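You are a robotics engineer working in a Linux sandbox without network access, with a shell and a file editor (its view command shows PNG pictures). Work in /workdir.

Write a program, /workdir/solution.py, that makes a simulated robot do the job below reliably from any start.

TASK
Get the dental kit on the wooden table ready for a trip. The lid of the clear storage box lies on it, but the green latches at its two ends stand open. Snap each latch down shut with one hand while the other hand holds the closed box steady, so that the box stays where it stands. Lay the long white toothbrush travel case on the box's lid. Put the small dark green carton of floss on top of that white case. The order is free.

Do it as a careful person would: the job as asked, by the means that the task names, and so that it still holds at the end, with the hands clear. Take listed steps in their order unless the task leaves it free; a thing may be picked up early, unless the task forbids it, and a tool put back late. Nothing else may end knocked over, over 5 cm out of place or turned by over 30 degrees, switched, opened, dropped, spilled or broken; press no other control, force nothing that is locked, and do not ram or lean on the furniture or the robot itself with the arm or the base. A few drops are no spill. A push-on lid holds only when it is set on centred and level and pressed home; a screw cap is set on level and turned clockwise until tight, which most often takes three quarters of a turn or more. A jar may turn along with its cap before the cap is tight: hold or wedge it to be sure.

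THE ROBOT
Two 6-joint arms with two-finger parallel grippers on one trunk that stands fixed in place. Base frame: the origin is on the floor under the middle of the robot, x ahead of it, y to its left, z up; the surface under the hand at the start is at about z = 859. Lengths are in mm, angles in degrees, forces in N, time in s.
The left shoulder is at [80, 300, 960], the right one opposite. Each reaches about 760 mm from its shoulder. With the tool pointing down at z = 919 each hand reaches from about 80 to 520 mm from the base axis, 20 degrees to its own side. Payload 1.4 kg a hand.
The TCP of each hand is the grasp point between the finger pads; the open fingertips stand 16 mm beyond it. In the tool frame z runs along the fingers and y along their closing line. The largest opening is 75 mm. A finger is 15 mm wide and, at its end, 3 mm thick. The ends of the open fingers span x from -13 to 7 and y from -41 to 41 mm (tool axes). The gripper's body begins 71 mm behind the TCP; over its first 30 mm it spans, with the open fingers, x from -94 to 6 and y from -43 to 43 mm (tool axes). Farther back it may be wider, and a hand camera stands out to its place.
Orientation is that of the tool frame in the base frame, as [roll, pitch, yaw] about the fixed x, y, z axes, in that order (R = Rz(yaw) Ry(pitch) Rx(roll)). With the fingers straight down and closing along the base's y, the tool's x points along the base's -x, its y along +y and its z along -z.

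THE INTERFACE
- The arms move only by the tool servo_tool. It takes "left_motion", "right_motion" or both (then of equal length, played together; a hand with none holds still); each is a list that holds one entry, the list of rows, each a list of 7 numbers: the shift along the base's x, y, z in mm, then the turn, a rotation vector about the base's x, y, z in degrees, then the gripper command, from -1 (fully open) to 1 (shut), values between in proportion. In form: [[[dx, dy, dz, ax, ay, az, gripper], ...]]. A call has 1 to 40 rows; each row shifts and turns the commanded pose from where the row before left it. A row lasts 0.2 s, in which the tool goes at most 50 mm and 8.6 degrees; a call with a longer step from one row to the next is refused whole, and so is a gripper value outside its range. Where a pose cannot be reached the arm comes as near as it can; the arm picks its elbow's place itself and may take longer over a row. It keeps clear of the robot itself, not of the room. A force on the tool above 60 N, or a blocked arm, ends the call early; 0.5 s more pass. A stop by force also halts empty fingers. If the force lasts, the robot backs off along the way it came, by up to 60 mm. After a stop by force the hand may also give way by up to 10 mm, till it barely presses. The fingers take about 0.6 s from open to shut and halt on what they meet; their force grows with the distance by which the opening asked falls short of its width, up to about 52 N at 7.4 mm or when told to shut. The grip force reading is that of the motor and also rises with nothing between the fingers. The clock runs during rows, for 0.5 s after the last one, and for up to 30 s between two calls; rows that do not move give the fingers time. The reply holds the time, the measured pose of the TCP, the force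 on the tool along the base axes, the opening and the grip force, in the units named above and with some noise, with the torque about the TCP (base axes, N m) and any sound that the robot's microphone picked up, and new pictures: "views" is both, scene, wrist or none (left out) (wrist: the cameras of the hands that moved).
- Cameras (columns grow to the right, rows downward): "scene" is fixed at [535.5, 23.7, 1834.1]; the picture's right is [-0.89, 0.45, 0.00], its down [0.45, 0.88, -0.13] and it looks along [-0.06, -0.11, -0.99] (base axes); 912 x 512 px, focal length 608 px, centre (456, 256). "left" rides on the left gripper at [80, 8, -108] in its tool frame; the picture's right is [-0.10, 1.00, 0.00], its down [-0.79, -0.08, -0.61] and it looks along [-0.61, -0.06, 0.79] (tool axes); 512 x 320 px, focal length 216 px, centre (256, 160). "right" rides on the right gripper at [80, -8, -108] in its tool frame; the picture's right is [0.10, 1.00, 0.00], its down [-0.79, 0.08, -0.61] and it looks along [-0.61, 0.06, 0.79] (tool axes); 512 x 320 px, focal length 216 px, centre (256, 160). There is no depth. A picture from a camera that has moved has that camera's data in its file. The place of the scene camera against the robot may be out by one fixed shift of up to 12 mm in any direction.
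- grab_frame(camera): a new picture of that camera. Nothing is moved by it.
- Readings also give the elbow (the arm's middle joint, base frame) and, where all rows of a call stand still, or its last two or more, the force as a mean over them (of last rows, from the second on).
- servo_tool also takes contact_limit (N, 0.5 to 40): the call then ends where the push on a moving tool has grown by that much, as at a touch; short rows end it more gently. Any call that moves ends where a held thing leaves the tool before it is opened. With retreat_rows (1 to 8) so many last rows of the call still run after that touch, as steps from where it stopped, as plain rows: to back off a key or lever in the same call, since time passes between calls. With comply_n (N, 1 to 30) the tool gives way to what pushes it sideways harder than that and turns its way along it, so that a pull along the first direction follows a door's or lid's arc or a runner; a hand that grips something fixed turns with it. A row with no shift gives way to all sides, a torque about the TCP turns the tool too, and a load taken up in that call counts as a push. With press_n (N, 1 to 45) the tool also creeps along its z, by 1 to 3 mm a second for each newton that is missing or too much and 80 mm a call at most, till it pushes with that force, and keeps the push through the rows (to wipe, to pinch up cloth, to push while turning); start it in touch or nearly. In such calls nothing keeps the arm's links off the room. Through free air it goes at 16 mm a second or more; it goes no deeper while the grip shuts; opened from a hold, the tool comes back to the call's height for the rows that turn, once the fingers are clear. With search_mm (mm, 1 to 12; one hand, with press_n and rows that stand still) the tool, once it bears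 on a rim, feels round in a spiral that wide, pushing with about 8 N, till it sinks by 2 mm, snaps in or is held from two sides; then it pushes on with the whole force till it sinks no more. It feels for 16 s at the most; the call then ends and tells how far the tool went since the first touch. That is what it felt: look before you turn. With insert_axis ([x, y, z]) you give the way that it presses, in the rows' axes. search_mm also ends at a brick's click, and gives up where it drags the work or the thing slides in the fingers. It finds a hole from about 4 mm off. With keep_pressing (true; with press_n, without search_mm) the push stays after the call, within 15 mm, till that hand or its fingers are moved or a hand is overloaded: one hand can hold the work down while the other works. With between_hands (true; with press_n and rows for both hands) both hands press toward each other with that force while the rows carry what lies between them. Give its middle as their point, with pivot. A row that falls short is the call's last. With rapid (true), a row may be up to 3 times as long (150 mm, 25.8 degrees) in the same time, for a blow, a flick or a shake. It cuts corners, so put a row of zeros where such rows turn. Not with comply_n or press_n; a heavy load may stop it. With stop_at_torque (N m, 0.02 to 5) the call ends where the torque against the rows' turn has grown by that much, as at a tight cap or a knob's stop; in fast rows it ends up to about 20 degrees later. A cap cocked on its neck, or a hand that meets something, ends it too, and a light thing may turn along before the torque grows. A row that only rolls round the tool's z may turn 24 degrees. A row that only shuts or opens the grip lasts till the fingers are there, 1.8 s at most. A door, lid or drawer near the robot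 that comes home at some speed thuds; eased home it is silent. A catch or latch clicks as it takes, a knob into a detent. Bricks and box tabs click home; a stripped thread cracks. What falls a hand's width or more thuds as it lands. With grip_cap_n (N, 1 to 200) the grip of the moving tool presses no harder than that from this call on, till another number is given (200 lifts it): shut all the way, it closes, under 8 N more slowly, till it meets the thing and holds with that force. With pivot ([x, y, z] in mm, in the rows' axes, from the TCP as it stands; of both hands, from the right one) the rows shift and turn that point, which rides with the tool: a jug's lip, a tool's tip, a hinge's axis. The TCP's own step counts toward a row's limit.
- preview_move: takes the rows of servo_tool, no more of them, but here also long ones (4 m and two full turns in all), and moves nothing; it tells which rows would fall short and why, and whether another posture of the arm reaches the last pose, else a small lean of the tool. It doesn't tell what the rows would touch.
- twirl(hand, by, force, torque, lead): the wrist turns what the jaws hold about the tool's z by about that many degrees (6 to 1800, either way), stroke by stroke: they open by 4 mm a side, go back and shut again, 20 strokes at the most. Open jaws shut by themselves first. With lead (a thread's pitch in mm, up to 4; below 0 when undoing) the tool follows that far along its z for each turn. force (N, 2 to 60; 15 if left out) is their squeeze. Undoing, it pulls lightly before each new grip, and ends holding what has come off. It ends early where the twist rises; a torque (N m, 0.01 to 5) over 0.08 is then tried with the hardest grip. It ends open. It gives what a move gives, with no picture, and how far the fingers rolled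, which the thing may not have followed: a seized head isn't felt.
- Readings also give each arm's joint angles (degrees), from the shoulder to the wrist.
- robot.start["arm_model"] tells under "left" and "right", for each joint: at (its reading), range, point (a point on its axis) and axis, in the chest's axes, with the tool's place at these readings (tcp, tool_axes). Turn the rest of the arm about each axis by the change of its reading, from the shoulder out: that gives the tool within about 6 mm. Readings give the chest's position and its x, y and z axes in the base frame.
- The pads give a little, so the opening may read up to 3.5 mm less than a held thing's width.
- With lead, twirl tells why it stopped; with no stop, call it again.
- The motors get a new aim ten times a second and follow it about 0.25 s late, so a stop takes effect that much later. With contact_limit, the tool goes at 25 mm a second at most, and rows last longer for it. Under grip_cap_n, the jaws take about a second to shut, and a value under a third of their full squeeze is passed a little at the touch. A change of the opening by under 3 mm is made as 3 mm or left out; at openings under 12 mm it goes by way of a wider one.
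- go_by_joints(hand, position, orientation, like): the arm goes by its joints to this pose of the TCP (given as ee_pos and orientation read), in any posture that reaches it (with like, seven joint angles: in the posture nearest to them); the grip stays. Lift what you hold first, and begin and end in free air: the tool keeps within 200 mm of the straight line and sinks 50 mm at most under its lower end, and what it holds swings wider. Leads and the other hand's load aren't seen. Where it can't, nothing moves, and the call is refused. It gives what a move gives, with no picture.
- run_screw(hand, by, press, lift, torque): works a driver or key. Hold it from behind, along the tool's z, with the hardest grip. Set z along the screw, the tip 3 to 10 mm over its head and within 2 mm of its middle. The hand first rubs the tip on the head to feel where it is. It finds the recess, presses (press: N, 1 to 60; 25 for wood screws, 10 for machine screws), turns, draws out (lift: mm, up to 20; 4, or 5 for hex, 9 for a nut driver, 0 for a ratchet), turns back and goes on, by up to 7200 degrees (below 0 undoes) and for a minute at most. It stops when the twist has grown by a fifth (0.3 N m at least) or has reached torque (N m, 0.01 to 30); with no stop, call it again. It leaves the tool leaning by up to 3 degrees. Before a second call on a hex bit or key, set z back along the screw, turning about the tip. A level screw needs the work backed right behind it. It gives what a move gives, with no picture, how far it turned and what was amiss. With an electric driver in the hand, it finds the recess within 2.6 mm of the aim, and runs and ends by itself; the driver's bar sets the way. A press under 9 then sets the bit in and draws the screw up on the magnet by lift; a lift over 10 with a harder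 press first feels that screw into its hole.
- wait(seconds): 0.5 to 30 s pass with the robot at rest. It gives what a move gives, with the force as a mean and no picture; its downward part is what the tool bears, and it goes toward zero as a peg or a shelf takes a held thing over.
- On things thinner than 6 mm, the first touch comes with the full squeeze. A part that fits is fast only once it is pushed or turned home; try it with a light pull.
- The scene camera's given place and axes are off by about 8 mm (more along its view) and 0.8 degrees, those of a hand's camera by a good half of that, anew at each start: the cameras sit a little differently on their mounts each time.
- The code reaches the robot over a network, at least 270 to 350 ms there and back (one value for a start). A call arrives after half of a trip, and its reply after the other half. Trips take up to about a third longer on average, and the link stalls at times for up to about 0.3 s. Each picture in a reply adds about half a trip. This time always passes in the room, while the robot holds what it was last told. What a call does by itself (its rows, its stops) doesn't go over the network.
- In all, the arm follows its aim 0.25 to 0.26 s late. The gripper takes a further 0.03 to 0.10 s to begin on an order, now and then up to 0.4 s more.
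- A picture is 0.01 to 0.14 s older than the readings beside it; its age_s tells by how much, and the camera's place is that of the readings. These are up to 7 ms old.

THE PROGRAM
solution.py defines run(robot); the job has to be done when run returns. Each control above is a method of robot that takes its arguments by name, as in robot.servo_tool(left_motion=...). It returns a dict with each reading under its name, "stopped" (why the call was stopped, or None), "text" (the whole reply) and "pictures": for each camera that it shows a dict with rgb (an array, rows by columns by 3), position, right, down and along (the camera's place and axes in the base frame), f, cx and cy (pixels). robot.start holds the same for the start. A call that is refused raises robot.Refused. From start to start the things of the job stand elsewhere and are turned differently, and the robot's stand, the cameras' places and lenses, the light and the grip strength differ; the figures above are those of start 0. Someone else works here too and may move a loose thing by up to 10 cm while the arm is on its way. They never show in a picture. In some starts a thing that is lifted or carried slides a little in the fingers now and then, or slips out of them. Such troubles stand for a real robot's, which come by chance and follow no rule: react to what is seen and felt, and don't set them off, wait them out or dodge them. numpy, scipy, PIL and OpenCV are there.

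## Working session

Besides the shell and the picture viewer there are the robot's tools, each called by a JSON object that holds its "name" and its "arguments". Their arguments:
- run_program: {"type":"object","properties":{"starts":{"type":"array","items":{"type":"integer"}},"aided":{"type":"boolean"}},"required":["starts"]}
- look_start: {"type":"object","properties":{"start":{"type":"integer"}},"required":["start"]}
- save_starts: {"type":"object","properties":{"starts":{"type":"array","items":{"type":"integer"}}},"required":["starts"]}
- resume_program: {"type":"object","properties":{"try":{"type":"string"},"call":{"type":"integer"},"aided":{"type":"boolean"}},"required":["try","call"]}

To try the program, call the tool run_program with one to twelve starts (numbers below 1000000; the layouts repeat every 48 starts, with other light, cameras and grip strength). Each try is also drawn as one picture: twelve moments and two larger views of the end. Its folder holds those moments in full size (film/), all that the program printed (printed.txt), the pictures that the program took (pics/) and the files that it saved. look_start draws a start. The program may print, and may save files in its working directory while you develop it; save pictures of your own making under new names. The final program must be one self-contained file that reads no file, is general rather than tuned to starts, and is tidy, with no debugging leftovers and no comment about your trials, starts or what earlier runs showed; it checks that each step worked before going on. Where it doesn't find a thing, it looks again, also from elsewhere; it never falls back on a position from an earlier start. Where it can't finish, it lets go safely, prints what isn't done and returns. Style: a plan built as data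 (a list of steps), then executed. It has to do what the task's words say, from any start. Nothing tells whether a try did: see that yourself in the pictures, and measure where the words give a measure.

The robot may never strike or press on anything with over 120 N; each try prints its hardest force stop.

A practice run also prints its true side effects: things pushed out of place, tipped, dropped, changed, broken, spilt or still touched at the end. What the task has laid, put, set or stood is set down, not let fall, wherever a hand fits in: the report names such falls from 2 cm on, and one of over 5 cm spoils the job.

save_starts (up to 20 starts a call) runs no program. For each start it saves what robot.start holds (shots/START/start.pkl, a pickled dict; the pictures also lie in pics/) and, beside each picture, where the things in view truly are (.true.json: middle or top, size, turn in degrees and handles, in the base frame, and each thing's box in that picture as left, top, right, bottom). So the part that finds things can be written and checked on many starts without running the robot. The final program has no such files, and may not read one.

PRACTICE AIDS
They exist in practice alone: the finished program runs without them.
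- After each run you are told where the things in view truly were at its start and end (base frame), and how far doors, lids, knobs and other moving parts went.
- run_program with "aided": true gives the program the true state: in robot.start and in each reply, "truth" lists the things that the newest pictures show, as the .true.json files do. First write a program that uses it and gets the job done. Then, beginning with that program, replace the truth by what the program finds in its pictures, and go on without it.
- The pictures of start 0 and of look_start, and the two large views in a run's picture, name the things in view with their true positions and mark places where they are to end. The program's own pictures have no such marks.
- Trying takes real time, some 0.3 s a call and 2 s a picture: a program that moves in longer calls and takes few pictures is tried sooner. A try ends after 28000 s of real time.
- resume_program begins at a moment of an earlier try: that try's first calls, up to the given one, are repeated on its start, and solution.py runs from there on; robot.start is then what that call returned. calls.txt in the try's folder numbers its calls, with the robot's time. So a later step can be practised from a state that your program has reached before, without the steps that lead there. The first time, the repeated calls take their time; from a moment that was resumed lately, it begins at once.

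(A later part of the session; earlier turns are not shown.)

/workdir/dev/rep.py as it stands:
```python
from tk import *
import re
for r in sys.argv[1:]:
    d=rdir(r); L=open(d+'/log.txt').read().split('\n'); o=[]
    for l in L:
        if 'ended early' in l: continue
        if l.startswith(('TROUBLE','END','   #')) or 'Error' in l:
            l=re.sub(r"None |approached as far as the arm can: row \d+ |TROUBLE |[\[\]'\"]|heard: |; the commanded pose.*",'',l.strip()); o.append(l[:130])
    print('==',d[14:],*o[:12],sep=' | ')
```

{"name": "run_program", "arguments": {"starts": [264,265,266,267,268,269,270,271,272,273,274,275], "aided": true}}

```text
start 264: the program ran to its end; ended at 303 s after 117 calls; force stops 0; side effects: none; picture: runs/081_start264/film.png
truly, at the start (base frame, mm): clear storage box middle [515.0, -81.0, 890.0], turned 178.0 degrees; clear box front latch middle [526.0, 60.0, 937.0], turned to 90.0 degrees (shut 0.0, open 90.0); clear box back latch middle [515.0, -223.0, 937.0], turned to 90.0 degrees (shut 0.0, open 90.0); toothbrush travel case middle [579.0, -279.0, 872.0], turned 106.0 degrees; clear box lid middle [515.0, -81.0, 931.0], turned 178.0 degrees; mint floss pack middle [473.0, 134.0, 865.0], turned -150.0 degrees; throat lozenges pack middle [538.0, 152.0, 875.0], turned -174.0 degrees; floss picks box middle [514.0, -121.0, 874.0], turned 178.0 degrees; toothbrush middle [545.0, -94.0, 898.0], turned 178.0 degrees; cotton scarf middle [612.0, 471.0, 856.0], its own corners [[334.0, 699.0, 856.0], [389.0, 206.0, 858.0], [887.0, 248.0, 856.0], [832.0, 741.0, 856.0]], 100% lying open; whitening strips box middle [503.0, -10.0, 874.0], turned 178.0 degrees; guest towel middle [715.0, -573.0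, 856.0], its own corners [[444.0, -442.0, 856.0], [466.0, -732.0, 859.0], [967.0, -697.0, 856.0], [945.0, -406.0, 857.0]], 100% lying open; battery tester button middle [819.0, -274.0, 875.0], slid to -0.0 (shut 0.0, open 2.0); battery tester middle [835.0, -260.0, 866.0], turned -92.0 degrees; rechargeable battery middle [795.0, -111.0, 866.0], turned -80.0 degrees
truly, at the end (base frame, mm): clear storage box middle [516.0, -81.0, 890.0], turned 177.0 degrees; clear box front latch middle [527.0, 52.0, 919.0], turned to -0.0 degrees (shut 0.0, open 90.0); clear box back latch middle [515.0, -214.0, 919.0], turned to -0.0 degrees (shut 0.0, open 90.0); toothbrush travel case middle [510.0, -74.0, 953.0], turned 174.0 degrees; clear box lid middle [516.0, -81.0, 931.0], turned 177.0 degrees; mint floss pack middle [509.0, -75.0, 979.0], turned -101.0 degrees; cotton scarf middle [612.0, 471.0, 856.0], its own corners [[334.0, 699.0, 856.0], [389.0, 206.0, 858.0], [887.0, 248.0, 856.0], [832.0, 741.0, 856.0]], 100% lying open; throat lozenges pack middle [538.0, 152.0, 875.0], turned -174.0 degrees; floss picks box middle [514.0, -120.0, 874.0], turned 177.0 degrees; toothbrush middle [545.0, -94.0, 898.0], turned 177.0 degrees
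truly, parts that move: clear box front latch turns from 0 (shut) to 90 (open) degrees: 90 at the start, -0 to 90 on the way, -0 at the end; clear box back latch turns from 0 (shut) to 90 (open) degrees: 90 at the start, -0 to 90 on the way, -0 at the end; battery tester button slides from 0 (shut) to 2 (open) mm: -0 at the start, -0 to -0 on the way, -0 at the end

start 265: the program ran to its end; ended at 326 s after 124 calls; force stops 0; side effects: none; picture: runs/081_start265/film.png
truly, at the start (base frame, mm): clear storage box middle [596.0, -39.0, 890.0], turned -176.0 degrees; clear box front latch middle [592.0, 102.0, 937.0], turned to 90.0 degrees (shut 0.0, open 90.0); clear box back latch middle [611.0, -180.0, 937.0], turned to 90.0 degrees (shut 0.0, open 90.0); toothbrush travel case middle [551.0, -255.0, 872.0], turned -79.0 degrees; clear box lid middle [596.0, -39.0, 931.0], turned -176.0 degrees; mint floss pack middle [480.0, 143.0, 865.0], turned 75.0 degrees; throat lozenges pack middle [563.0, 172.0, 875.0], turned -179.0 degrees; guest towel middle [626.0, -483.0, 856.0], its own corners [[365.0, -333.0, 856.0], [367.0, -625.0, 859.0], [869.0, -625.0, 856.0], [867.0, -334.0, 857.0]], 100% lying open; floss picks box middle [599.0, -79.0, 874.0], turned -176.0 degrees; whitening strips box middle [577.0, 30.0, 874.0], turned -176.0 degrees; cotton scarf middle [597.0, 566.0, 856.0], its own corners [[336.0, 813.0, 856.0], [356.0, 316.0, 858.0], [855.0, 323.0, 856.0], [835.0, 819.0, 856.0]], 100% lying open; toothbrush middle [627.0, -49.0, 898.0], turned -176.0 degrees; battery tester button middle [751.0, -193.0, 875.0], slid to -0.0 (shut 0.0, open 2.0); rechargeable battery middle [734.0, 126.0, 866.0], turned -93.0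 degrees; battery tester middle [768.0, -180.0, 866.0], turned -97.0 degrees; rechargeable battery middle [735.0, 95.0, 866.0], turned -89.0 degrees
truly, at the end (base frame, mm): clear storage box middle [597.0, -40.0, 890.0], turned -176.0 degrees; clear box front latch middle [593.0, 93.0, 919.0], turned to -0.0 degrees (shut 0.0, open 90.0); clear box back latch middle [610.0, -172.0, 919.0], turned to -0.0 degrees (shut 0.0, open 90.0); toothbrush travel case middle [577.0, -27.0, 953.0], turned -19.0 degrees; clear box lid middle [597.0, -40.0, 931.0], turned -176.0 degrees; mint floss pack middle [584.0, -11.0, 979.0], turned 61.0 degrees; throat lozenges pack middle [563.0, 172.0, 875.0], turned -179.0 degrees; cotton scarf middle [597.0, 566.0, 856.0], its own corners [[336.0, 813.0, 856.0], [356.0, 316.0, 858.0], [855.0, 323.0, 856.0], [835.0, 819.0, 856.0]], 100% lying open; guest towel middle [626.0, -483.0, 856.0], its own corners [[365.0, -333.0, 856.0], [367.0, -625.0, 859.0], [869.0, -625.0, 856.0], [867.0, -334.0, 857.0]], 100% lying open
truly, parts that move: clear box front latch turns from 0 (shut) to 90 (open) degrees: 90 at the start, -0 to 90 on the way, -0 at the end; clear box back latch turns from 0 (shut) to 90 (open) degrees: 90 at the start, -0 to 90 on the way, -0 at the end; battery tester button slides from 0 (shut) to 2 (open) mm: -0 at the start, -0 to -0 on the way, -0 at the end

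start 266: the program ran to its end; ended at 317 s after 120 calls; force stops 0; side effects: none; picture: runs/081_start266/film.png
truly, at the start (base frame, mm): clear storage box middle [546.0, 24.0, 892.0], turned 97.0 degrees; clear box front latch middle [687.0, 36.0, 939.0], turned to 90.0 degrees (shut 0.0, open 90.0); clear box back latch middle [406.0, 2.0, 939.0], turned to 90.0 degrees (shut 0.0, open 90.0); toothbrush travel case middle [459.0, -179.0, 873.0], turned 129.0 degrees; clear box lid middle [546.0, 24.0, 933.0], turned 97.0 degrees; mint floss pack middle [627.0, 249.0, 867.0], turned -115.0 degrees; throat lozenges pack middle [631.0, 168.0, 879.0], turned 176.0 degrees; floss picks box middle [506.0, 19.0, 876.0], turned 97.0 degrees; whitening strips box middle [613.0, 47.0, 876.0], turned 97.0 degrees; toothbrush middle [537.0, -7.0, 900.0], turned 97.0 degrees; guest towel middle [627.0, -493.0, 858.0], its own corners [[383.0, -318.0, 858.0], [355.0, -608.0, 860.0], [855.0, -659.0, 858.0], [882.0, -369.0, 859.0]], 100% lying open; cotton scarf middle [704.0, 553.0, 858.0], its own corners [[469.0, 825.0, 858.0], [439.0, 330.0, 859.0], [937.0, 286.0, 858.0], [967.0, 781.0, 858.0]], 100% lying open; rechargeable battery middle [796.0, 102.0, 868.0], turned -98.0 degrees
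truly, at the end (base frame, mm): clear storage box middle [545.0, 25.0, 892.0], turned 97.0 degrees; clear box front latch middle [678.0, 36.0, 920.0], turned to -0.0 degrees (shut 0.0, open 90.0); clear box back latch middle [414.0, 4.0, 920.0], turned to -0.0 degrees (shut 0.0, open 90.0); toothbrush travel case middle [545.0, 21.0, 955.0], turned 100.0 degrees; clear box lid middle [545.0, 25.0, 933.0], turned 97.0 degrees; mint floss pack middle [547.0, 25.0, 981.0], turned -149.0 degrees; guest towel middle [627.0, -493.0, 858.0], its own corners [[383.0, -318.0, 858.0], [355.0, -608.0, 860.0], [855.0, -659.0, 858.0], [882.0, -369.0, 859.0]], 100% lying open
truly, parts that move: clear box front latch turns from 0 (shut) to 90 (open) degrees: 90 at the start, -0 to 90 on the way, -0 at the end; clear box back latch turns from 0 (shut) to 90 (open) degrees: 90 at the start, -0 to 90 on the way, -0 at the end; battery tester button slides from 0 (shut) to 2 (open) mm: -0 at the start, -0 to -0 on the way, -0 at the end

start 267: the program ran to its end; ended at 288 s after 113 calls; force stops 0; side effects: none; picture: runs/081_start267/film.png
truly, at the start (base frame, mm): clear storage box middle [489.0, -58.0, 885.0], turned 157.0 degrees; clear box front latch middle [548.0, 71.0, 932.0], turned to 90.0 degrees (shut 0.0, open 90.0); clear box back latch middle [438.0, -190.0, 932.0], turned to 90.0 degrees (shut 0.0, open 90.0); toothbrush travel case middle [527.0, -285.0, 867.0], turned 69.0 degrees; clear box lid middle [489.0, -58.0, 926.0], turned 157.0 degrees; mint floss pack middle [415.0, 193.0, 860.0], turned -168.0 degrees; throat lozenges pack middle [546.0, 184.0, 872.0], turned 177.0 degrees; floss picks box middle [473.0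, -94.0, 869.0], turned 157.0 degrees; toothbrush middle [512.0, -80.0, 893.0], turned 157.0 degrees; whitening strips box middle [502.0, 13.0, 869.0], turned 157.0 degrees; cotton scarf middle [674.0, 489.0, 851.0], its own corners [[432.0, 754.0, 851.0], [415.0, 258.0, 853.0], [914.0, 228.0, 851.0], [930.0, 724.0, 851.0]], 100% lying open; guest towel middle [625.0, -560.0, 851.0], its own corners [[376.0, -391.0, 851.0], [356.0, -681.0, 854.0], [857.0, -719.0, 851.0], [876.0, -428.0, 852.0]], 100% lying open; battery tester button middle [771.0, -279.0, 870.0], slid to -0.0 (shut 0.0, open 2.0); battery tester middle [789.0, -268.0, 861.0], turned -101.0 degrees; rechargeable battery middle [770.0, -114.0, 861.0], turned -89.0 degrees; rechargeable battery middle [772.0, -83.0, 861.0], turned -93.0 degrees
truly, at the end (base frame, mm): clear storage box middle [489.0, -57.0, 885.0], turned 157.0 degrees; clear box front latch middle [545.0, 64.0, 914.0], turned to -0.0 degrees (shut 0.0, open 90.0); clear box back latch middle [442.0, -181.0, 914.0], turned to -0.0 degrees (shut 0.0, open 90.0); toothbrush travel case middle [486.0, -56.0, 948.0], turned 150.0 degrees; clear box lid middle [489.0, -57.0, 926.0], turned 157.0 degrees; mint floss pack middle [487.0, -58.0, 975.0], turned 98.0 degrees; throat lozenges pack middle [546.0, 184.0, 872.0], turned 177.0 degrees; floss picks box middle [473.0, -94.0, 869.0], turned 157.0 degrees; guest towel middle [625.0, -560.0, 851.0], its own corners [[376.0, -391.0, 851.0], [356.0, -681.0, 854.0], [857.0, -719.0, 851.0], [876.0, -428.0, 852.0]], 100% lying open; toothbrush middle [512.0, -80.0, 893.0], turned 157.0 degrees
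truly, parts that move: clear box front latch turns from 0 (shut) to 90 (open) degrees: 90 at the start, -0 to 90 on the way, -0 at the end; clear box back latch turns from 0 (shut) to 90 (open) degrees: 90 at the start, -0 to 90 on the way, -0 at the end; battery tester button slides from 0 (shut) to 2 (open) mm: -0 at the start, -0 to -0 on the way, -0 at the end

start 268: the program ran to its end; ended at 285 s after 113 calls; force stops 0; side effects: none; picture: runs/081_start268/film.png
truly, at the start (base frame, mm): clear storage box middle [538.0, 1.0, 901.0], turned 141.0 degrees; clear box front latch middle [631.0, 109.0, 948.0], turned to 90.0 degrees (shut 0.0, open 90.0); clear box back latch middle [454.0, -112.0, 948.0], turned to 90.0 degrees (shut 0.0, open 90.0); toothbrush travel case middle [470.0, -253.0, 882.0], turned 77.0 degrees; clear box lid middle [538.0, 1.0, 941.0], turned 141.0 degrees; mint floss pack middle [467.0, 225.0, 875.0], turned -67.0 degrees; throat lozenges pack middle [539.0, 245.0, 887.0], turned 177.0 degrees; whitening strips box middle [570.0, 65.0, 885.0], turned 141.0 degrees; floss picks box middle [513.0, -30.0, 885.0], turned 141.0 degrees; guest towel middle [592.0, -498.0, 866.0], its own corners [[343.0, -328.0, 866.0], [323.0, -619.0, 869.0], [823.0, -658.0, 866.0], [844.0, -367.0, 867.0]], 100% lying open; cotton scarf middle [642.0, 550.0, 866.0], its own corners [[401.0, 816.0, 866.0], [383.0, 320.0, 868.0], [882.0, 289.0, 866.0], [899.0, 785.0, 867.0]], 100% lying open; toothbrush middle [554.0, -27.0, 908.0], turned 141.0 degrees; rechargeable battery middle [746.0, 102.0, 876.0], turned -97.0 degrees; rechargeable battery middle [744.0, 71.0, 876.0], turned -93.0 degrees; rechargeable battery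 middle [743.0, 40.0, 876.0], turned -89.0 degrees; battery dish middle [742.0, 24.0, 875.0], turned -93.0 degrees
truly, at the end (base frame, mm): clear storage box middle [539.0, 2.0, 901.0], turned 141.0 degrees; clear box front latch middle [626.0, 103.0, 929.0], turned to -0.0 degrees (shut 0.0, open 90.0); clear box back latch middle [460.0, -105.0, 929.0], turned to -0.0 degrees (shut 0.0, open 90.0); toothbrush travel case middle [531.0, -1.0, 963.0], turned 137.0 degrees; clear box lid middle [539.0, 2.0, 941.0], turned 141.0 degrees; mint floss pack middle [535.0, 2.0, 988.0], turned 6.0 degrees; throat lozenges pack middle [539.0, 245.0, 887.0], turned 177.0 degrees; guest towel middle [592.0, -498.0, 866.0], its own corners [[343.0, -328.0, 866.0], [323.0, -619.0, 869.0], [823.0, -658.0, 866.0], [844.0, -367.0, 867.0]], 100% lying open; cotton scarf middle [642.0, 550.0, 866.0], its own corners [[401.0, 816.0, 866.0], [383.0, 320.0, 868.0], [882.0, 289.0, 866.0], [899.0, 785.0, 867.0]], 100% lying open
truly, parts that move: clear box front latch turns from 0 (shut) to 90 (open) degrees: 90 at the start, -0 to 90 on the way, -0 at the end; clear box back latch turns from 0 (shut) to 90 (open) degrees: 90 at the start, -0 to 90 on the way, -0 at the end; battery tester button slides from 0 (shut) to 2 (open) mm: -0 at the start, -0 to -0 on the way, -0 at the end

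start 269: the program ran to its end; ended at 341 s after 135 calls; force stops 0; side effects: none; picture: runs/081_start269/film.png
truly, at the start (base frame, mm): clear storage box middle [499.0, 37.0, 887.0], turned 155.0 degrees; clear box front latch middle [563.0, 164.0, 934.0], turned to 90.0 degrees (shut 0.0, open 90.0); clear box back latch middle [444.0, -93.0, 934.0], turned to 90.0 degrees (shut 0.0, open 90.0); toothbrush travel case middle [518.0, -208.0, 868.0], turned 123.0 degrees; clear box lid middle [499.0, 37.0, 927.0], turned 155.0 degrees; mint floss pack middle [417.0, 272.0, 861.0], turned -154.0 degrees; throat lozenges pack middle [534.0, 227.0, 873.0], turned -174.0 degrees; whitening strips box middle [515.0, 107.0, 871.0], turned 155.0 degrees; guest towel middle [655.0, -433.0, 852.0], its own corners [[382.0, -306.0, 852.0], [409.0, -596.0, 855.0], [910.0, -553.0, 852.0], [882.0, -263.0, 853.0]], 100% lying open; floss picks box middle [482.0, 1.0, 871.0], turned 155.0 degrees; toothbrush middle [521.0, 14.0, 894.0], turned 155.0 degrees; cotton scarf middle [535.0, 610.0, 852.0], its own corners [[253.0, 833.0, 852.0], [317.0, 340.0, 854.0], [814.0, 391.0, 852.0], [750.0, 883.0, 853.0]], 100% lying open; battery tester button middle [755.0, -132.0, 872.0], slid to -0.0 (shut 0.0, open 2.0); battery tester middle [770.0, -118.0, 863.0], turned -92.0 degrees; rechargeable battery middle [710.0, 184.0, 862.0], turned -88.0 degrees; rechargeable battery middle [713.0, 153.0, 862.0], turned -84.0 degrees
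truly, at the end (base frame, mm): clear storage box middle [499.0, 37.0, 887.0], turned 155.0 degrees; clear box front latch middle [559.0, 156.0, 915.0], turned to -0.0 degrees (shut 0.0, open 90.0); clear box back latch middle [448.0, -86.0, 915.0], turned to -0.0 degrees (shut 0.0, open 90.0); toothbrush travel case middle [504.0, 34.0, 950.0], turned 153.0 degrees; clear box lid middle [499.0, 37.0, 927.0], turned 155.0 degrees; mint floss pack middle [504.0, 31.0, 976.0], turned 102.0 degrees; throat lozenges pack middle [534.0, 227.0, 873.0], turned -174.0 degrees; cotton scarf middle [535.0, 610.0, 852.0], its own corners [[253.0, 833.0, 852.0], [317.0, 340.0, 854.0], [814.0, 391.0, 852.0], [750.0, 883.0, 853.0]], 100% lying open; whitening strips box middle [514.0, 107.0, 871.0], turned 155.0 degrees; guest towel middle [655.0, -433.0, 852.0], its own corners [[382.0, -306.0, 852.0], [409.0, -596.0, 855.0], [910.0, -553.0, 852.0], [882.0, -263.0, 853.0]], 100% lying open
truly, parts that move: clear box front latch turns from 0 (shut) to 90 (open) degrees: 90 at the start, -0 to 90 on the way, -0 at the end; clear box back latch turns from 0 (shut) to 90 (open) degrees: 90 at the start, -0 to 90 on the way, -0 at the end; battery tester button slides from 0 (shut) to 2 (open) mm: -0 at the start, -0 to -0 on the way, -0 at the end

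start 270: the program ran to its end; ended at 309 s after 119 calls; force stops 0; side effects: none; picture: runs/081_start270/film.png
truly, at the start (base frame, mm): clear storage box middle [490.0, 71.0, 900.0], turned -129.0 degrees; clear box front latch middle [382.0, 163.0, 947.0], turned to 90.0 degrees (shut 0.0, open 90.0); clear box back latch middle [603.0, -13.0, 947.0], turned to 90.0 degrees (shut 0.0, open 90.0); toothbrush travel case middle [601.0, -187.0, 881.0], turned -117.0 degrees; clear box lid middle [490.0, 71.0, 940.0], turned -129.0 degrees; mint floss pack middle [507.0, 263.0, 874.0], turned 146.0 degrees; whitening strips box middle [426.0, 103.0, 884.0], turned -129.0 degrees; toothbrush middle [518.0, 87.0, 907.0], turned -129.0 degrees; guest towel middle [618.0, -470.0, 865.0], its own corners [[367.0, -303.0, 865.0], [350.0, -594.0, 868.0], [851.0, -628.0, 865.0], [868.0, -337.0, 866.0]], 100% lying open; floss picks box middle [521.0, 46.0, 884.0], turned -129.0 degrees; throat lozenges pack middle [698.0, 266.0, 886.0], turned 178.0 degrees; battery tester button middle [762.0, -189.0, 885.0], slid to -0.0 (shut 0.0, open 2.0); cotton scarf middle [659.0, 578.0, 865.0], its own corners [[415.0, 842.0, 865.0], [402.0, 346.0, 867.0], [901.0, 319.0, 865.0], [914.0, 815.0, 866.0]], 100% lying open; battery tester middle [779.0, -177.0, 876.0], turned -100.0 degrees; rechargeable battery middle [766.0, 131.0, 875.0], turned -96.0 degrees; rechargeable battery middle [765.0, 100.0, 875.0], turned -92.0 degrees
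truly, at the end (base frame, mm): clear storage box middle [491.0, 71.0, 900.0], turned -128.0 degrees; clear box front latch middle [389.0, 158.0, 928.0], turned to -0.0 degrees (shut 0.0, open 90.0); clear box back latch middle [598.0, -7.0, 928.0], turned to -0.0 degrees (shut 0.0, open 90.0); toothbrush travel case middle [490.0, 71.0, 963.0], turned -97.0 degrees; clear box lid middle [491.0, 71.0, 940.0], turned -128.0 degrees; mint floss pack middle [486.0, 70.0, 989.0], turned 167.0 degrees; whitening strips box middle [427.0, 103.0, 884.0], turned -128.0 degrees; guest towel middle [618.0, -470.0, 865.0], its own corners [[367.0, -303.0, 865.0], [350.0, -594.0, 868.0], [851.0, -628.0, 865.0], [868.0, -337.0, 866.0]], 100% lying open; toothbrush middle [519.0, 87.0, 907.0], turned -128.0 degrees
truly, parts that move: clear box front latch turns from 0 (shut) to 90 (open) degrees: 90 at the start, -0 to 90 on the way, -0 at the end; clear box back latch turns from 0 (shut) to 90 (open) degrees: 90 at the start, -0 to 90 on the way, -0 at the end; battery tester button slides from 0 (shut) to 2 (open) mm: -0 at the start, -0 to -0 on the way, -0 at the end

start 271: the program ran to its end; ended at 297 s after 116 calls; force stops 0; side effects: none; picture: runs/081_start271/film.png
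truly, at the start (base frame, mm): clear storage box middle [496.0, 56.0, 900.0], turned -150.0 degrees; clear box front latch middle [428.0, 180.0, 947.0], turned to 90.0 degrees (shut 0.0, open 90.0); clear box back latch middle [572.0, -64.0, 947.0], turned to 90.0 degrees (shut 0.0, open 90.0); toothbrush travel case middle [466.0, -208.0, 882.0], turned -104.0 degrees; clear box lid middle [496.0, 56.0, 941.0], turned -150.0 degrees; mint floss pack middle [426.0, 284.0, 874.0], turned 91.0 degrees; throat lozenges pack middle [480.0, 281.0, 884.0], turned -176.0 degrees; whitening strips box middle [447.0, 109.0, 884.0], turned -150.0 degrees; guest towel middle [636.0, -448.0, 865.0], its own corners [[369.0, -310.0, 866.0], [384.0, -601.0, 868.0], [885.0, -580.0, 866.0], [871.0, -288.0, 866.0]], 100% lying open; toothbrush middle [528.0, 61.0, 907.0], turned -150.0 degrees; floss picks box middle [516.0, 21.0, 884.0], turned -150.0 degrees; battery tester button middle [749.0, -153.0, 885.0], slid to -0.0 (shut 0.0, open 2.0); cotton scarf middle [561.0, 598.0, 865.0], its own corners [[290.0, 834.0, 866.0], [332.0, 339.0, 867.0], [830.0, 367.0, 866.0], [789.0, 862.0, 866.0]], 100% lying open; battery tester middle [765.0, -139.0, 876.0], turned -94.0 degrees; rechargeable battery middle [718.0, 165.0, 876.0], turned -90.0 degrees; rechargeable battery middle [720.0, 135.0, 876.0], turned -86.0 degrees
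truly, at the end (base frame, mm): clear storage box middle [496.0, 55.0, 900.0], turned -149.0 degrees; clear box front latch middle [432.0, 172.0, 928.0], turned to -0.0 degrees (shut 0.0, open 90.0); clear box back latch middle [568.0, -57.0, 928.0], turned to -0.0 degrees (shut 0.0, open 90.0); toothbrush travel case middle [492.0, 53.0, 963.0], turned 1.0 degrees; clear box lid middle [496.0, 55.0, 941.0], turned -149.0 degrees; mint floss pack middle [495.0, 55.0, 989.0], turned 88.0 degrees; throat lozenges pack middle [480.0, 281.0, 884.0], turned -176.0 degrees; whitening strips box middle [447.0, 108.0, 884.0], turned -149.0 degrees; cotton scarf middle [561.0, 598.0, 865.0], its own corners [[290.0, 834.0, 866.0], [332.0, 339.0, 867.0], [830.0, 367.0, 866.0], [789.0, 862.0, 866.0]], 100% lying open; guest towel middle [636.0, -448.0, 865.0], its own corners [[369.0, -310.0, 866.0], [384.0, -601.0, 868.0], [885.0, -580.0, 866.0], [871.0, -288.0, 866.0]], 100% lying open
truly, parts that move: clear box front latch turns from 0 (shut) to 90 (open) degrees: 90 at the start, -0 to 90 on the way, -0 at the end; clear box back latch turns from 0 (shut) to 90 (open) degrees: 90 at the start, -0 to 90 on the way, -0 at the end; battery tester button slides from 0 (shut) to 2 (open) mm: -0 at the start, -0 to -0 on the way, -0 at the end

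start 272: the program ran to its end; ended at 301 s after 115 calls; force stops 0; side effects: none; picture: runs/081_start272/film.png
truly, at the start (base frame, mm): clear storage box middle [553.0, 77.0, 900.0], turned 164.0 degrees; clear box front latch middle [597.0, 212.0, 947.0], turned to 90.0 degrees (shut 0.0, open 90.0); clear box back latch middle [518.0, -60.0, 947.0], turned to 90.0 degrees (shut 0.0, open 90.0); toothbrush travel case middle [573.0, -218.0, 881.0], turned -132.0 degrees; clear box lid middle [553.0, 77.0, 941.0], turned 164.0 degrees; mint floss pack middle [508.0, 306.0, 875.0], turned -16.0 degrees; whitening strips box middle [558.0, 148.0, 884.0], turned 164.0 degrees; guest towel middle [608.0, -476.0, 866.0], its own corners [[362.0, -302.0, 866.0], [337.0, -592.0, 868.0], [836.0, -641.0, 866.0], [862.0, -350.0, 867.0]], 100% lying open; floss picks box middle [542.0, 39.0, 884.0], turned 164.0 degrees; throat lozenges pack middle [700.0, 258.0, 887.0], turned 176.0 degrees; toothbrush middle [579.0, 57.0, 908.0], turned 164.0 degrees; cotton scarf middle [679.0, 571.0, 865.0], its own corners [[443.0, 842.0, 866.0], [415.0, 346.0, 867.0], [913.0, 305.0, 866.0], [941.0, 801.0, 866.0]], 100% lying open; battery tester middle [778.0, -188.0, 876.0], turned -102.0 degrees; rechargeable battery middle [774.0, 121.0, 876.0], turned -98.0 degrees; rechargeable battery middle [772.0, 90.0, 876.0], turned -94.0 degrees; rechargeable battery middle [769.0, 59.0, 876.0], turned -90.0 degrees
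truly, at the end (base frame, mm): clear storage box middle [553.0, 77.0, 900.0], turned 164.0 degrees; clear box front latch middle [594.0, 203.0, 928.0], turned to -0.0 degrees (shut 0.0, open 90.0); clear box back latch middle [521.0, -53.0, 928.0], turned to -0.0 degrees (shut 0.0, open 90.0); toothbrush travel case middle [555.0, 67.0, 962.0], turned -30.0 degrees; clear box lid middle [553.0, 77.0, 941.0], turned 164.0 degrees; mint floss pack middle [556.0, 68.0, 988.0], turned 17.0 degrees; guest towel middle [608.0, -476.0, 866.0], its own corners [[362.0, -302.0, 866.0], [337.0, -592.0, 868.0], [836.0, -641.0, 866.0], [862.0, -350.0, 867.0]], 100% lying open; whitening strips box middle [558.0, 148.0, 884.0], turned 164.0 degrees
truly, parts that move: clear box front latch turns from 0 (shut) to 90 (open) degrees: 90 at the start, -0 to 90 on the way, -0 at the end; clear box back latch turns from 0 (shut) to 90 (open) degrees: 90 at the start, -0 to 90 on the way, -0 at the end; battery tester button slides from 0 (shut) to 2 (open) mm: -0 at the start, -0 to -0 on the way, -0 at the end

start 273: the program ran to its end; ended at 323 s after 123 calls; force stops 0; side effects: none; picture: runs/081_start273/film.png
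truly, at the start (base frame, mm): clear storage box middle [527.0, 61.0, 886.0], turned 125.0 degrees; clear box front latch middle [646.0, 138.0, 933.0], turned to 90.0 degrees (shut 0.0, open 90.0); clear box back latch middle [415.0, -25.0, 933.0], turned to 90.0 degrees (shut 0.0, open 90.0); toothbrush travel case middle [636.0, -190.0, 867.0], turned 57.0 degrees; clear box lid middle [527.0, 61.0, 927.0], turned 125.0 degrees; mint floss pack middle [424.0, 244.0, 861.0], turned -111.0 degrees; throat lozenges pack middle [596.0, 250.0, 870.0], turned 178.0 degrees; whitening strips box middle [576.0, 113.0, 870.0], turned 125.0 degrees; floss picks box middle [495.0, 38.0, 870.0], turned 125.0 degrees; toothbrush middle [535.0, 29.0, 894.0], turned 125.0 degrees; guest towel middle [650.0, -491.0, 852.0], its own corners [[397.0, -326.0, 852.0], [383.0, -617.0, 854.0], [884.0, -647.0, 852.0], [899.0, -355.0, 853.0]], 100% lying open; cotton scarf middle [680.0, 558.0, 852.0], its own corners [[434.0, 819.0, 852.0], [426.0, 323.0, 853.0], [925.0, 301.0, 852.0], [933.0, 797.0, 852.0]], 100% lying open; battery tester button middle [791.0, -208.0, 871.0], slid to -0.0 (shut 0.0, open 2.0); battery tester middle [808.0, -196.0, 862.0], turned -100.0 degrees; rechargeable battery middle [792.0, 112.0, 862.0], turned -96.0 degrees; rechargeable battery middle [791.0, 81.0, 862.0], turned -92.0 degrees
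truly, at the end (base frame, mm): clear storage box middle [527.0, 61.0, 886.0], turned 125.0 degrees; clear box front latch middle [639.0, 134.0, 914.0], turned to -0.0 degrees (shut 0.0, open 90.0); clear box back latch middle [421.0, -19.0, 914.0], turned to -0.0 degrees (shut 0.0, open 90.0); toothbrush travel case middle [529.0, 57.0, 949.0], turned 125.0 degrees; clear box lid middle [527.0, 61.0, 927.0], turned 125.0 degrees; mint floss pack middle [526.0, 56.0, 975.0], turned -149.0 degrees; throat lozenges pack middle [596.0, 250.0, 870.0], turned 178.0 degrees; guest towel middle [650.0, -491.0, 852.0], its own corners [[397.0, -326.0, 852.0], [383.0, -617.0, 854.0], [884.0, -647.0, 852.0], [899.0, -355.0, 853.0]], 100% lying open
truly, parts that move: clear box front latch turns from 0 (shut) to 90 (open) degrees: 90 at the start, -0 to 90 on the way, -0 at the end; clear box back latch turns from 0 (shut) to 90 (open) degrees: 90 at the start, -0 to 90 on the way, -0 at the end; battery tester button slides from 0 (shut) to 2 (open) mm: -0 at the start, -0 to -0 on the way, -0 at the end

start 274: the program ran to its end; ended at 293 s after 114 calls; force stops 0; side effects: none; picture: runs/081_start274/film.png
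truly, at the start (base frame, mm): clear storage box middle [554.0, 22.0, 892.0], turned -176.0 degrees; clear box front latch middle [547.0, 164.0, 939.0], turned to 90.0 degrees (shut 0.0, open 90.0); clear box back latch middle [570.0, -119.0, 939.0], turned to 90.0 degrees (shut 0.0, open 90.0); toothbrush travel case middle [576.0, -184.0, 873.0], turned -74.0 degrees; clear box lid middle [554.0, 22.0, 932.0], turned -176.0 degrees; mint floss pack middle [461.0, 262.0, 866.0], turned 70.0 degrees; throat lozenges pack middle [643.0, 281.0, 877.0], turned -173.0 degrees; whitening strips box middle [533.0, 91.0, 876.0], turned -176.0 degrees; floss picks box middle [557.0, -18.0, 876.0], turned -176.0 degrees; toothbrush middle [584.0, 13.0, 899.0], turned -176.0 degrees; guest towel middle [771.0, -389.0, 857.0], its own corners [[497.0, -265.0, 857.0], [526.0, -555.0, 860.0], [1026.0, -508.0, 857.0], [997.0, -218.0, 858.0]], 100% lying open; cotton scarf middle [643.0, 652.0, 857.0], its own corners [[360.0, 873.0, 857.0], [427.0, 381.0, 859.0], [923.0, 435.0, 857.0], [856.0, 927.0, 858.0]], 100% lying open; rechargeable battery middle [821.0, 228.0, 867.0], turned -87.0 degrees; rechargeable battery middle [825.0, 197.0, 867.0], turned -83.0 degrees
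truly, at the end (base frame, mm): clear storage box middle [554.0, 22.0, 892.0], turned -176.0 degrees; clear box front latch middle [549.0, 155.0, 920.0], turned to -0.0 degrees (shut 0.0, open 90.0); clear box back latch middle [570.0, -110.0, 920.0], turned to -0.0 degrees (shut 0.0, open 90.0); toothbrush travel case middle [548.0, 23.0, 955.0], turned -17.0 degrees; clear box lid middle [554.0, 22.0, 932.0], turned -176.0 degrees; mint floss pack middle [549.0, 21.0, 981.0], turned -68.0 degrees; throat lozenges pack middle [643.0, 281.0, 877.0], turned -173.0 degrees; whitening strips box middle [534.0, 91.0, 876.0], turned -176.0 degrees
truly, parts that move: clear box front latch turns from 0 (shut) to 90 (open) degrees: 90 at the start, -0 to 90 on the way, -0 at the end; clear box back latch turns from 0 (shut) to 90 (open) degrees: 90 at the start, -0 to 90 on the way, -0 at the end; battery tester button slides from 0 (shut) to 2 (open) mm: -0 at the start, -0 to -0 on the way, -0 at the end

start 275: the program ran to its end; ended at 402 s after 149 calls; force stops 0; side effects: none; picture: runs/081_start275/film.png
truly, at the start (base frame, mm): clear storage box middle [483.0, 90.0, 890.0], turned -99.0 degrees; clear box front latch middle [344.0, 118.0, 937.0], turned to 90.0 degrees (shut 0.0, open 90.0); clear box back latch middle [623.0, 72.0, 937.0], turned to 90.0 degrees (shut 0.0, open 90.0); toothbrush travel case middle [497.0, -179.0, 871.0], turned -157.0 degrees; clear box lid middle [483.0, 90.0, 931.0], turned -99.0 degrees; mint floss pack middle [384.0, 228.0, 865.0], turned 87.0 degrees; throat lozenges pack middle [476.0, 276.0, 875.0], turned -178.0 degrees; toothbrush middle [499.0, 118.0, 898.0], turned -99.0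 degrees; whitening strips box middle [411.0, 87.0, 874.0], turned -99.0 degrees; floss picks box middle [522.0, 83.0, 874.0], turned -99.0 degrees; guest towel middle [596.0, -459.0, 856.0], its own corners [[334.0, -311.0, 856.0], [338.0, -603.0, 859.0], [840.0, -600.0, 856.0], [836.0, -308.0, 857.0]], 100% lying open; cotton scarf middle [559.0, 589.0, 856.0], its own corners [[296.0, 834.0, 856.0], [320.0, 338.0, 858.0], [820.0, 349.0, 856.0], [796.0, 845.0, 856.0]], 100% lying open; rechargeable battery middle [700.0, 151.0, 866.0], turned -92.0 degrees; battery tester button middle [719.0, -168.0, 875.0], slid to -0.0 (shut 0.0, open 2.0); rechargeable battery middle [701.0, 120.0, 866.0], turned -88.0 degrees; battery tester middle [736.0, -155.0, 866.0], turned -96.0 degrees
truly, at the end (base frame, mm): clear storage box middle [480.0, 91.0, 890.0], turned -100.0 degrees; clear box front latch middle [350.0, 120.0, 919.0], turned to -0.0 degrees (shut 0.0, open 90.0); clear box back latch middle [612.0, 73.0, 919.0], turned to -0.0 degrees (shut 0.0, open 90.0); toothbrush travel case middle [477.0, 96.0, 953.0], turned -87.0 degrees; clear box lid middle [480.0, 91.0, 931.0], turned -100.0 degrees; mint floss pack middle [477.0, 98.0, 978.0], turned -178.0 degrees; throat lozenges pack middle [476.0, 276.0, 875.0], turned -178.0 degrees; whitening strips box middle [408.0, 89.0, 874.0], turned -100.0 degrees; guest towel middle [596.0, -459.0, 856.0], its own corners [[334.0, -311.0, 856.0], [338.0, -603.0, 859.0], [840.0, -600.0, 856.0], [836.0, -308.0, 857.0]], 100% lying open; cotton scarf middle [559.0, 589.0, 856.0], its own corners [[296.0, 834.0, 856.0], [320.0, 338.0, 858.0], [820.0, 349.0, 856.0], [796.0, 845.0, 856.0]], 100% lying open; toothbrush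 middle [497.0, 119.0, 898.0], turned -100.0 degrees; floss picks box middle [519.0, 85.0, 874.0], turned -100.0 degrees
truly, parts that move: clear box front latch turns from 0 (shut) to 90 (open) degrees: 90 at the start, -0 to 90 on the way, -0 at the end; clear box back latch turns from 0 (shut) to 90 (open) degrees: 90 at the start, -0 to 90 on the way, -0 at the end; battery tester button slides from 0 (shut) to 2 (open) mm: -0 at the start, -0 to -0 on the way, -0 at the end
```

```bash
cd /workdir/dev && python3 rep.py $(for i in $(seq 264 275); do echo 081:$i; done) | cut -c1-300; cat ../runs/081*/printed.txt; grep -h latches ../runs/081*/log.txt | awk '{for(i=2;i<=3;i++) if($i>20&&$i<80) print}'
```

```text
== | 081_start264 | #32 click | #56 click | END #117 cpu 52
== | 081_start265 | #32 click | #57 click | END #124 cpu 52
== | 081_start266 | #33 click | #57 click | END #120 cpu 54
== | 081_start267 | #31 click | #54 click | END #113 cpu 51
== | 081_start268 | #30 click | #53 click | END #113 cpu 52
== | 081_start269 | #31 click | #55 click | #76 stopped in row 7 (right hand): the held thing left the tool | END #135 cpu 59
== | 081_start270 | #34 click | #59 click | END #119 cpu 54
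== | 081_start271 | #32 click | #56 click | END #116 cpu 52
== | 081_start272 | #31 click | #54 click | END #115 cpu 48
== | 081_start273 | #31 click | #57 click | END #123 cpu 57
== | 081_start274 | #31 click | #54 click | END #114 cpu 51
== | 081_start275 | #32 click | the finger has gone under the latch #61 | #90 click | END #149 cpu 65
```

```bash
cd /workdir && cat dev/mk.sh && wc -l src/*.py && cat src/a_geom.py
```

```text
cd /workdir; cat src/[a-d]_*.py > solution.py; [ "$1" = final ] || cat dev/hook.py >> solution.py; python3 -m py_compile solution.py
  240 src/a_geom.py
  452 src/b_vision.py
  418 src/c_motion.py
  427 src/d_job.py
 1537 total
"""Get the dental kit ready: shut both latches, lay the case on the lid, put the floss on the case.

One Kalman filter holds the places and sizes of the things together with the errors of the cameras
and the joints; it is fed by the outlines seen in the pictures. Hand poses are chosen by a search
over reach and clearance. Forces are made by commanding the soft joints beyond where they stand.
Units: mm, degrees, N.
"""
import re
from contextlib import suppress
from copy import deepcopy
from dataclasses import dataclass, field
from itertools import product, takewhile

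import cv2
import numpy as np
from scipy.spatial.distance import cdist
from scipy.spatial.transform import Rotation

PLAN = [
    dict(step="survey", goal="find the things"),
    dict(step="shut_latch", goal="snap the first latch shut", args=("latch A",)),
    dict(step="shut_latch", goal="snap the second latch shut", args=("latch B",)),
    dict(step="put", goal="lay the toothbrush case on the lid", args=("case", "box")),
    dict(step="put", goal="put the floss on the case", args=("floss", "case")),
    dict(step="withdraw", goal="take the hands clear and check the result"),
]
ATTEMPTS, PASSES = 4, 2                               # of a step in a row, and through the plan

X, Y, Z = np.eye(3)
DOWN = np.diag([-1.0, 1.0, -1.0])
HANDS = ("left", "right")
OTHER = dict(left="right", right="left")

# First guesses (width, length, height), which the pictures then correct.
SIZES = dict(box=(160, 262, 81), lozenges=(24, 49.5, 41.5), floss=(29, 44, 19.3),
             case=(50.5, 194, 33), tester=(62, 89, 22))
TABLE_HEIGHT = 859
RAISED = dict(case=("box",), floss=("box", "case"))   # what a thing may lie on, besides the table
LEEWAY = dict(box=(38, 30, 200), case=(0, 55, 200))   # for what is set on a thing: across, along, turn
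CARRIED, FRAIL = ("case", "floss"), ("floss",)
GRIP_FORCE, PINCH_FORCE, NO_CAP = dict(case=16, floss=4), 2, 200
SPARE_OPENING = dict(case=26, floss=20)
ASKEW = dict(case=11, floss=5)                        # by which a held thing may seem too wide
DETENT_PUSHES = (4, 6, 9)                             # on an open latch, one after the other till it gives
# On a folded latch till it clicks: the force, and the share of the widest lead that it may take.
# The first one lasts. The last one, which the robot itself ends, is for a latch that has withstood an attempt.
PUSHES = ((8, 0.65), (18, 1), (26, 1), (33, 1), (40, 1), (46, 1), (52, 1.35))
HOLD_FORCE = 48                                       # of the other hand on the lid
TABLE_GRIP, PAD_GRIP = 0.19, 0.54                     # sideways force that they surely bear, for each N downward
PUSH_DEPTHS = (20, 23)                                # below its hinge, for a level and for an upright finger
LEVEL = 0.35                                          # the sine of the slope up to which a finger counts as level
LATCH_END = {"latch A": 1, "latch B": -1}
HINGE_INSET = (3.4, 4.0)                              # from the lid's end and from its top
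LATCH_PLATE = ((-38.7, -2.5, 5), (38.7, 26.5, 8.5))   # of an open latch, from its hinge's middle

# Sections of a finger in the tool frame: z, back x, front x, thickness.
FINGER = np.array([(16, -4.8, 5.9, 2), (8, -9.9, 5.6, 3.8), (0, -16.3, 5.3, 5.6), (-8, -22.1, 5, 7),
                   (-17, -28.4, 4.8, 10.2), (-26, -34.9, 4.7, 14.2), (-36, -43, 4.6, 18.5),
                   (-46, -60, 4.5, 22.8), (-58, -90, 5, 24)])
PARKED = np.array([-27, -15, 106, 72, 90, 0.0])       # joint angles of an arm that is out of the way
LOOKOUTS = [(500, 220), (520, -220), (650, 150), (680, -150), (420, 60), (420, -60), (520, 380), (520, -400)]
STIFFNESS = np.array([80, 80, 80, 10, 10, 10])        # of the joints, N m per radian
WIDEST_LEAD = (265, 54, 29.2)                         # of a command: shift, turn, one joint; more counts as blocked


class Trouble(Exception):
    """A step has not worked."""


# ---------------------------------------------------------------- geometry

def norm(v):
    return np.linalg.norm(v, axis=-1)


def unit(v):
    return v / (norm(v)[..., None] + 1e-9)


def over(value, limit=0):
    return np.maximum(value - limit, 0)


def ramp(value, zero, one):
    return np.clip((value - zero) / (one - zero), 0, 1)


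def rot(axis, degrees):
    """Rotation matrices about one unit axis."""
    angle, cross = np.radians(degrees)[..., None, None], np.cross(np.eye(3), axis)
    return np.eye(3) + np.sin(angle) * cross + (1 - np.cos(angle)) * (cross @ cross)


def spin(vector):
    """Rotation matrices of rotation vectors."""
    return Rotation.from_rotvec(np.radians(vector)).as_matrix()


def heading(v):
    return np.degrees(np.arctan2(v[..., 1], v[..., 0]))


def apply(axes, v):
    return (axes @ v[..., None])[..., 0]


def placed(points, origin, axes):
    """Points given in a frame, in that frame's parent."""
    return origin[..., None, :] + points @ np.swapaxes(axes, -1, -2)


def corners(low, high):
    return np.array([[x, y, z] for x in (low[0], high[0]) for y in (low[1], high[1])
                     for z in (low[2], high[2])], float)


def rounded_bar():
    """The toothbrush case at unit size: a rounded section and chamfered ends."""
    angle = np.radians(np.arange(7.5, 360, 15))
    x, z = (np.sign(v) * abs(v) ** (2 / 3.5) for v in (np.cos(angle), np.sin(angle)))
    return np.concatenate([np.c_[x * width, np.full(len(x), end * length), 0.5 + z * height] for end in (1, -1)
                           for width, length, height in ((0.5, 0.487, 0.5), (0.45, 0.5, 0.42))])


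BRICK = corners((-0.5, -0.5, 0), (0.5, 0.5, 1))
BAR = rounded_bar()


def block_distance(points, block):
    """Signed distance of points from a block, given as (middle of its foot, axes, size)."""
    origin, axes, size = block
    beyond = abs((points - origin) @ axes - Z * size / 2) - size / 2
    return norm(over(beyond)) + np.minimum(beyond.max(-1), 0)


def fingertip(finger):
    """In the tool frame: the tip of the shut fingers (0) or of one of the open ones (1, -1)."""
    return np.array([0.5, 38.5 * finger, 14])


def hand_balls(opening):
    """Groups of balls (x, y, z, radius) in the tool frame: two fingers, body, camera."""
    z, back, front, thick = FINGER.T
    radius = thick / 2
    fingers = [np.concatenate([np.c_[x, side * (opening / 2 + radius), z - 1, radius]
                               for x in (back + radius, front - radius)]) for side in (1, -1)]
    reach = max(opening / 2 + 12, 30)
    body = [(x, y, -76, 20) for x in (-8, -44, -80) for y in (-reach, 0, reach)] + [(-44, 0, -125, 38)]
    camera = [(15, 0, -122, 18), (50, 0, -122, 18), (88, 0, -119, 29)]
    return fingers + [np.array(body, float), np.array(camera, float)]


def minimise(cost, centre, spread, count=1500, rounds=8):
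    """Random search that breeds the best rows of parameters; returns the best row and its cost."""
    rng = np.random.default_rng(0)
    centre, spread = np.array(centre, float), np.array(spread, float)
    rows = np.vstack([centre, centre + spread * rng.uniform(-1, 1, (count, len(centre)))])
    costs = cost(rows)
    for k in range(rounds):
        best = np.argsort(costs)[:max(2, count // 60 >> k)]
        new = rows[rng.choice(best, count // 4)]
        new = new + rng.normal(size=new.shape) * spread * 0.2 * 0.68 ** k
        new = np.clip(new, centre - spread, centre + spread)
        rows, costs = np.vstack([rows[best], new]), np.r_[costs[best], cost(new)]
    return rows[costs.argmin()], costs.min()


class Arm:
    """Kinematics of one arm; all methods take stacks of joint angles or poses."""
    SHOULDER, UPPER, FOREARM, DROP = 20, 264, np.array([245, 0, 60.0]), 74
    TOOL = np.array([44, 0, 166.3])

    def __init__(self, hand, start):
        model = start["arm_model"][hand]
        points = np.array(model["point"]) + start["chest position"]
        self.side = 1 if hand == "right" else -1
        self.base = np.r_[points[0, :2], points[1, 2]]
        self.low, self.high = np.delete(model["range"], 2, 0).T
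        self.straight = np.degrees(np.arctan2(self.FOREARM[2], self.FOREARM[0]))
        self.low[2] = self.straight + 8

    def chain(self, q):
        """Shoulder, elbow, wrist joint, wrist centre and tool axes."""
        swing = rot(Z, self.side * q[..., 0])
        upper, fore, wrist = (swing @ rot(Y, q[..., 1:2 + k].sum(-1) - 90 * k) for k in range(3))
        shoulder = self.base + swing @ X * self.SHOULDER
        elbow = shoulder + upper @ Z * self.UPPER
        joint = elbow + fore @ self.FOREARM
        axes = wrist @ rot(X, self.side * (90 - q[..., 4])) @ rot(Z, -self.side * q[..., 5]) @ DOWN
        return shoulder, elbow, joint, joint - wrist @ Z * self.DROP, axes

    def pose(self, q):
        *_, centre, axes = self.chain(q)
        return centre + axes @ self.TOOL, axes

    def solve(self, tcp, axes):
        """Joint angles of a pose; beyond reach the elbow's angle goes on falling below its limit."""
        centre = tcp - axes @ self.TOOL - self.base
        swing = heading(centre)
        wrist = rot(Z, -swing) @ axes @ DOWN
        pitch = np.arctan2(wrist[..., 0, 2], wrist[..., 2, 2])
        lean, roll = np.arcsin(np.clip(wrist[..., 1, 2], -1, 1)), np.arctan2(wrist[..., 1, 0], wrist[..., 1, 1])
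        out = norm(centre[..., :2]) + self.DROP * np.sin(pitch) - self.SHOULDER
        up = centre[..., 2] + self.DROP * np.cos(pitch)
        upper, fore = self.UPPER, norm(self.FOREARM)
        cosine = (out ** 2 + up ** 2 - upper ** 2 - fore ** 2) / (2 * upper * fore)
        bend = np.arccos(np.clip(cosine, -1, 1)) - 2 * over(cosine, 1)
        lift = np.arctan2(out, up) - np.arctan2(fore * np.sin(bend), upper + fore * np.cos(bend))
        lift, bend, pitch, lean, roll = np.degrees(np.broadcast_arrays(lift, bend, pitch, lean, roll))
        bend = bend + self.straight
        return np.stack([self.side * swing, lift, bend, pitch - lift - bend + 180,
                         90 + self.side * lean, -self.side * roll], -1)

    def within_reach(self, q):
        """Joint angles that come as near as may be to those of a pose beyond reach."""
        return q + over(self.low[2] - 2 - q[..., 2:3]) * [0, -0.5, 1, -0.5, 0, 0]

    def pushing(self, q, tip, force):
        """The command under which a fingertip that is held at q pushes with this force."""
        tcp, axes = self.pose(q[..., None, :] + np.vstack([np.zeros(6), 0.01 * np.eye(6)]))
        tip = tcp + axes @ tip
        torque = (tip[..., 1:, :] - tip[..., :1, :]) @ force / np.radians(0.01) / 1000
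        return q + np.degrees(torque / STIFFNESS)

    def wind_up(self, q, tip, force):
        """The share of the widest allowed lead that this push takes."""
        command = self.pushing(q, tip, force)
        (tcp, axes), (aim, aim_axes) = self.pose(q), self.pose(command)
        turn = np.degrees(np.arccos(np.clip(((axes * aim_axes).sum((-1, -2)) - 1) / 2, -1, 1)))
        return (np.stack([norm(aim - tcp), turn, abs(command - q).max(-1)], -1) / WIDEST_LEAD).max(-1)

    def balls(self, q, hand):
        """Centres and radii of the hand's balls, followed by those along the arm."""
        shoulder, elbow, joint, centre, axes = self.chain(q)
        across = rot(Z, self.side * q[..., 0]) @ Y
        motor, arch = 64 * np.cross(across, unit(joint - centre)), 20 * np.cross(unit(joint - elbow), across)
        links = [centre, centre + motor, joint + 0.8 * motor, joint, *np.linspace(joint, elbow, 5)[1:4] + arch,
                 elbow, (elbow + shoulder) / 2]
        tool = placed(hand[:, :3], centre + axes @ self.TOOL, axes)
        return np.concatenate([tool, np.stack(links, -2)], -2), np.r_[hand[:, 3], 44, 40, 36, 46, 40, 42, 52, 55, 45]
```

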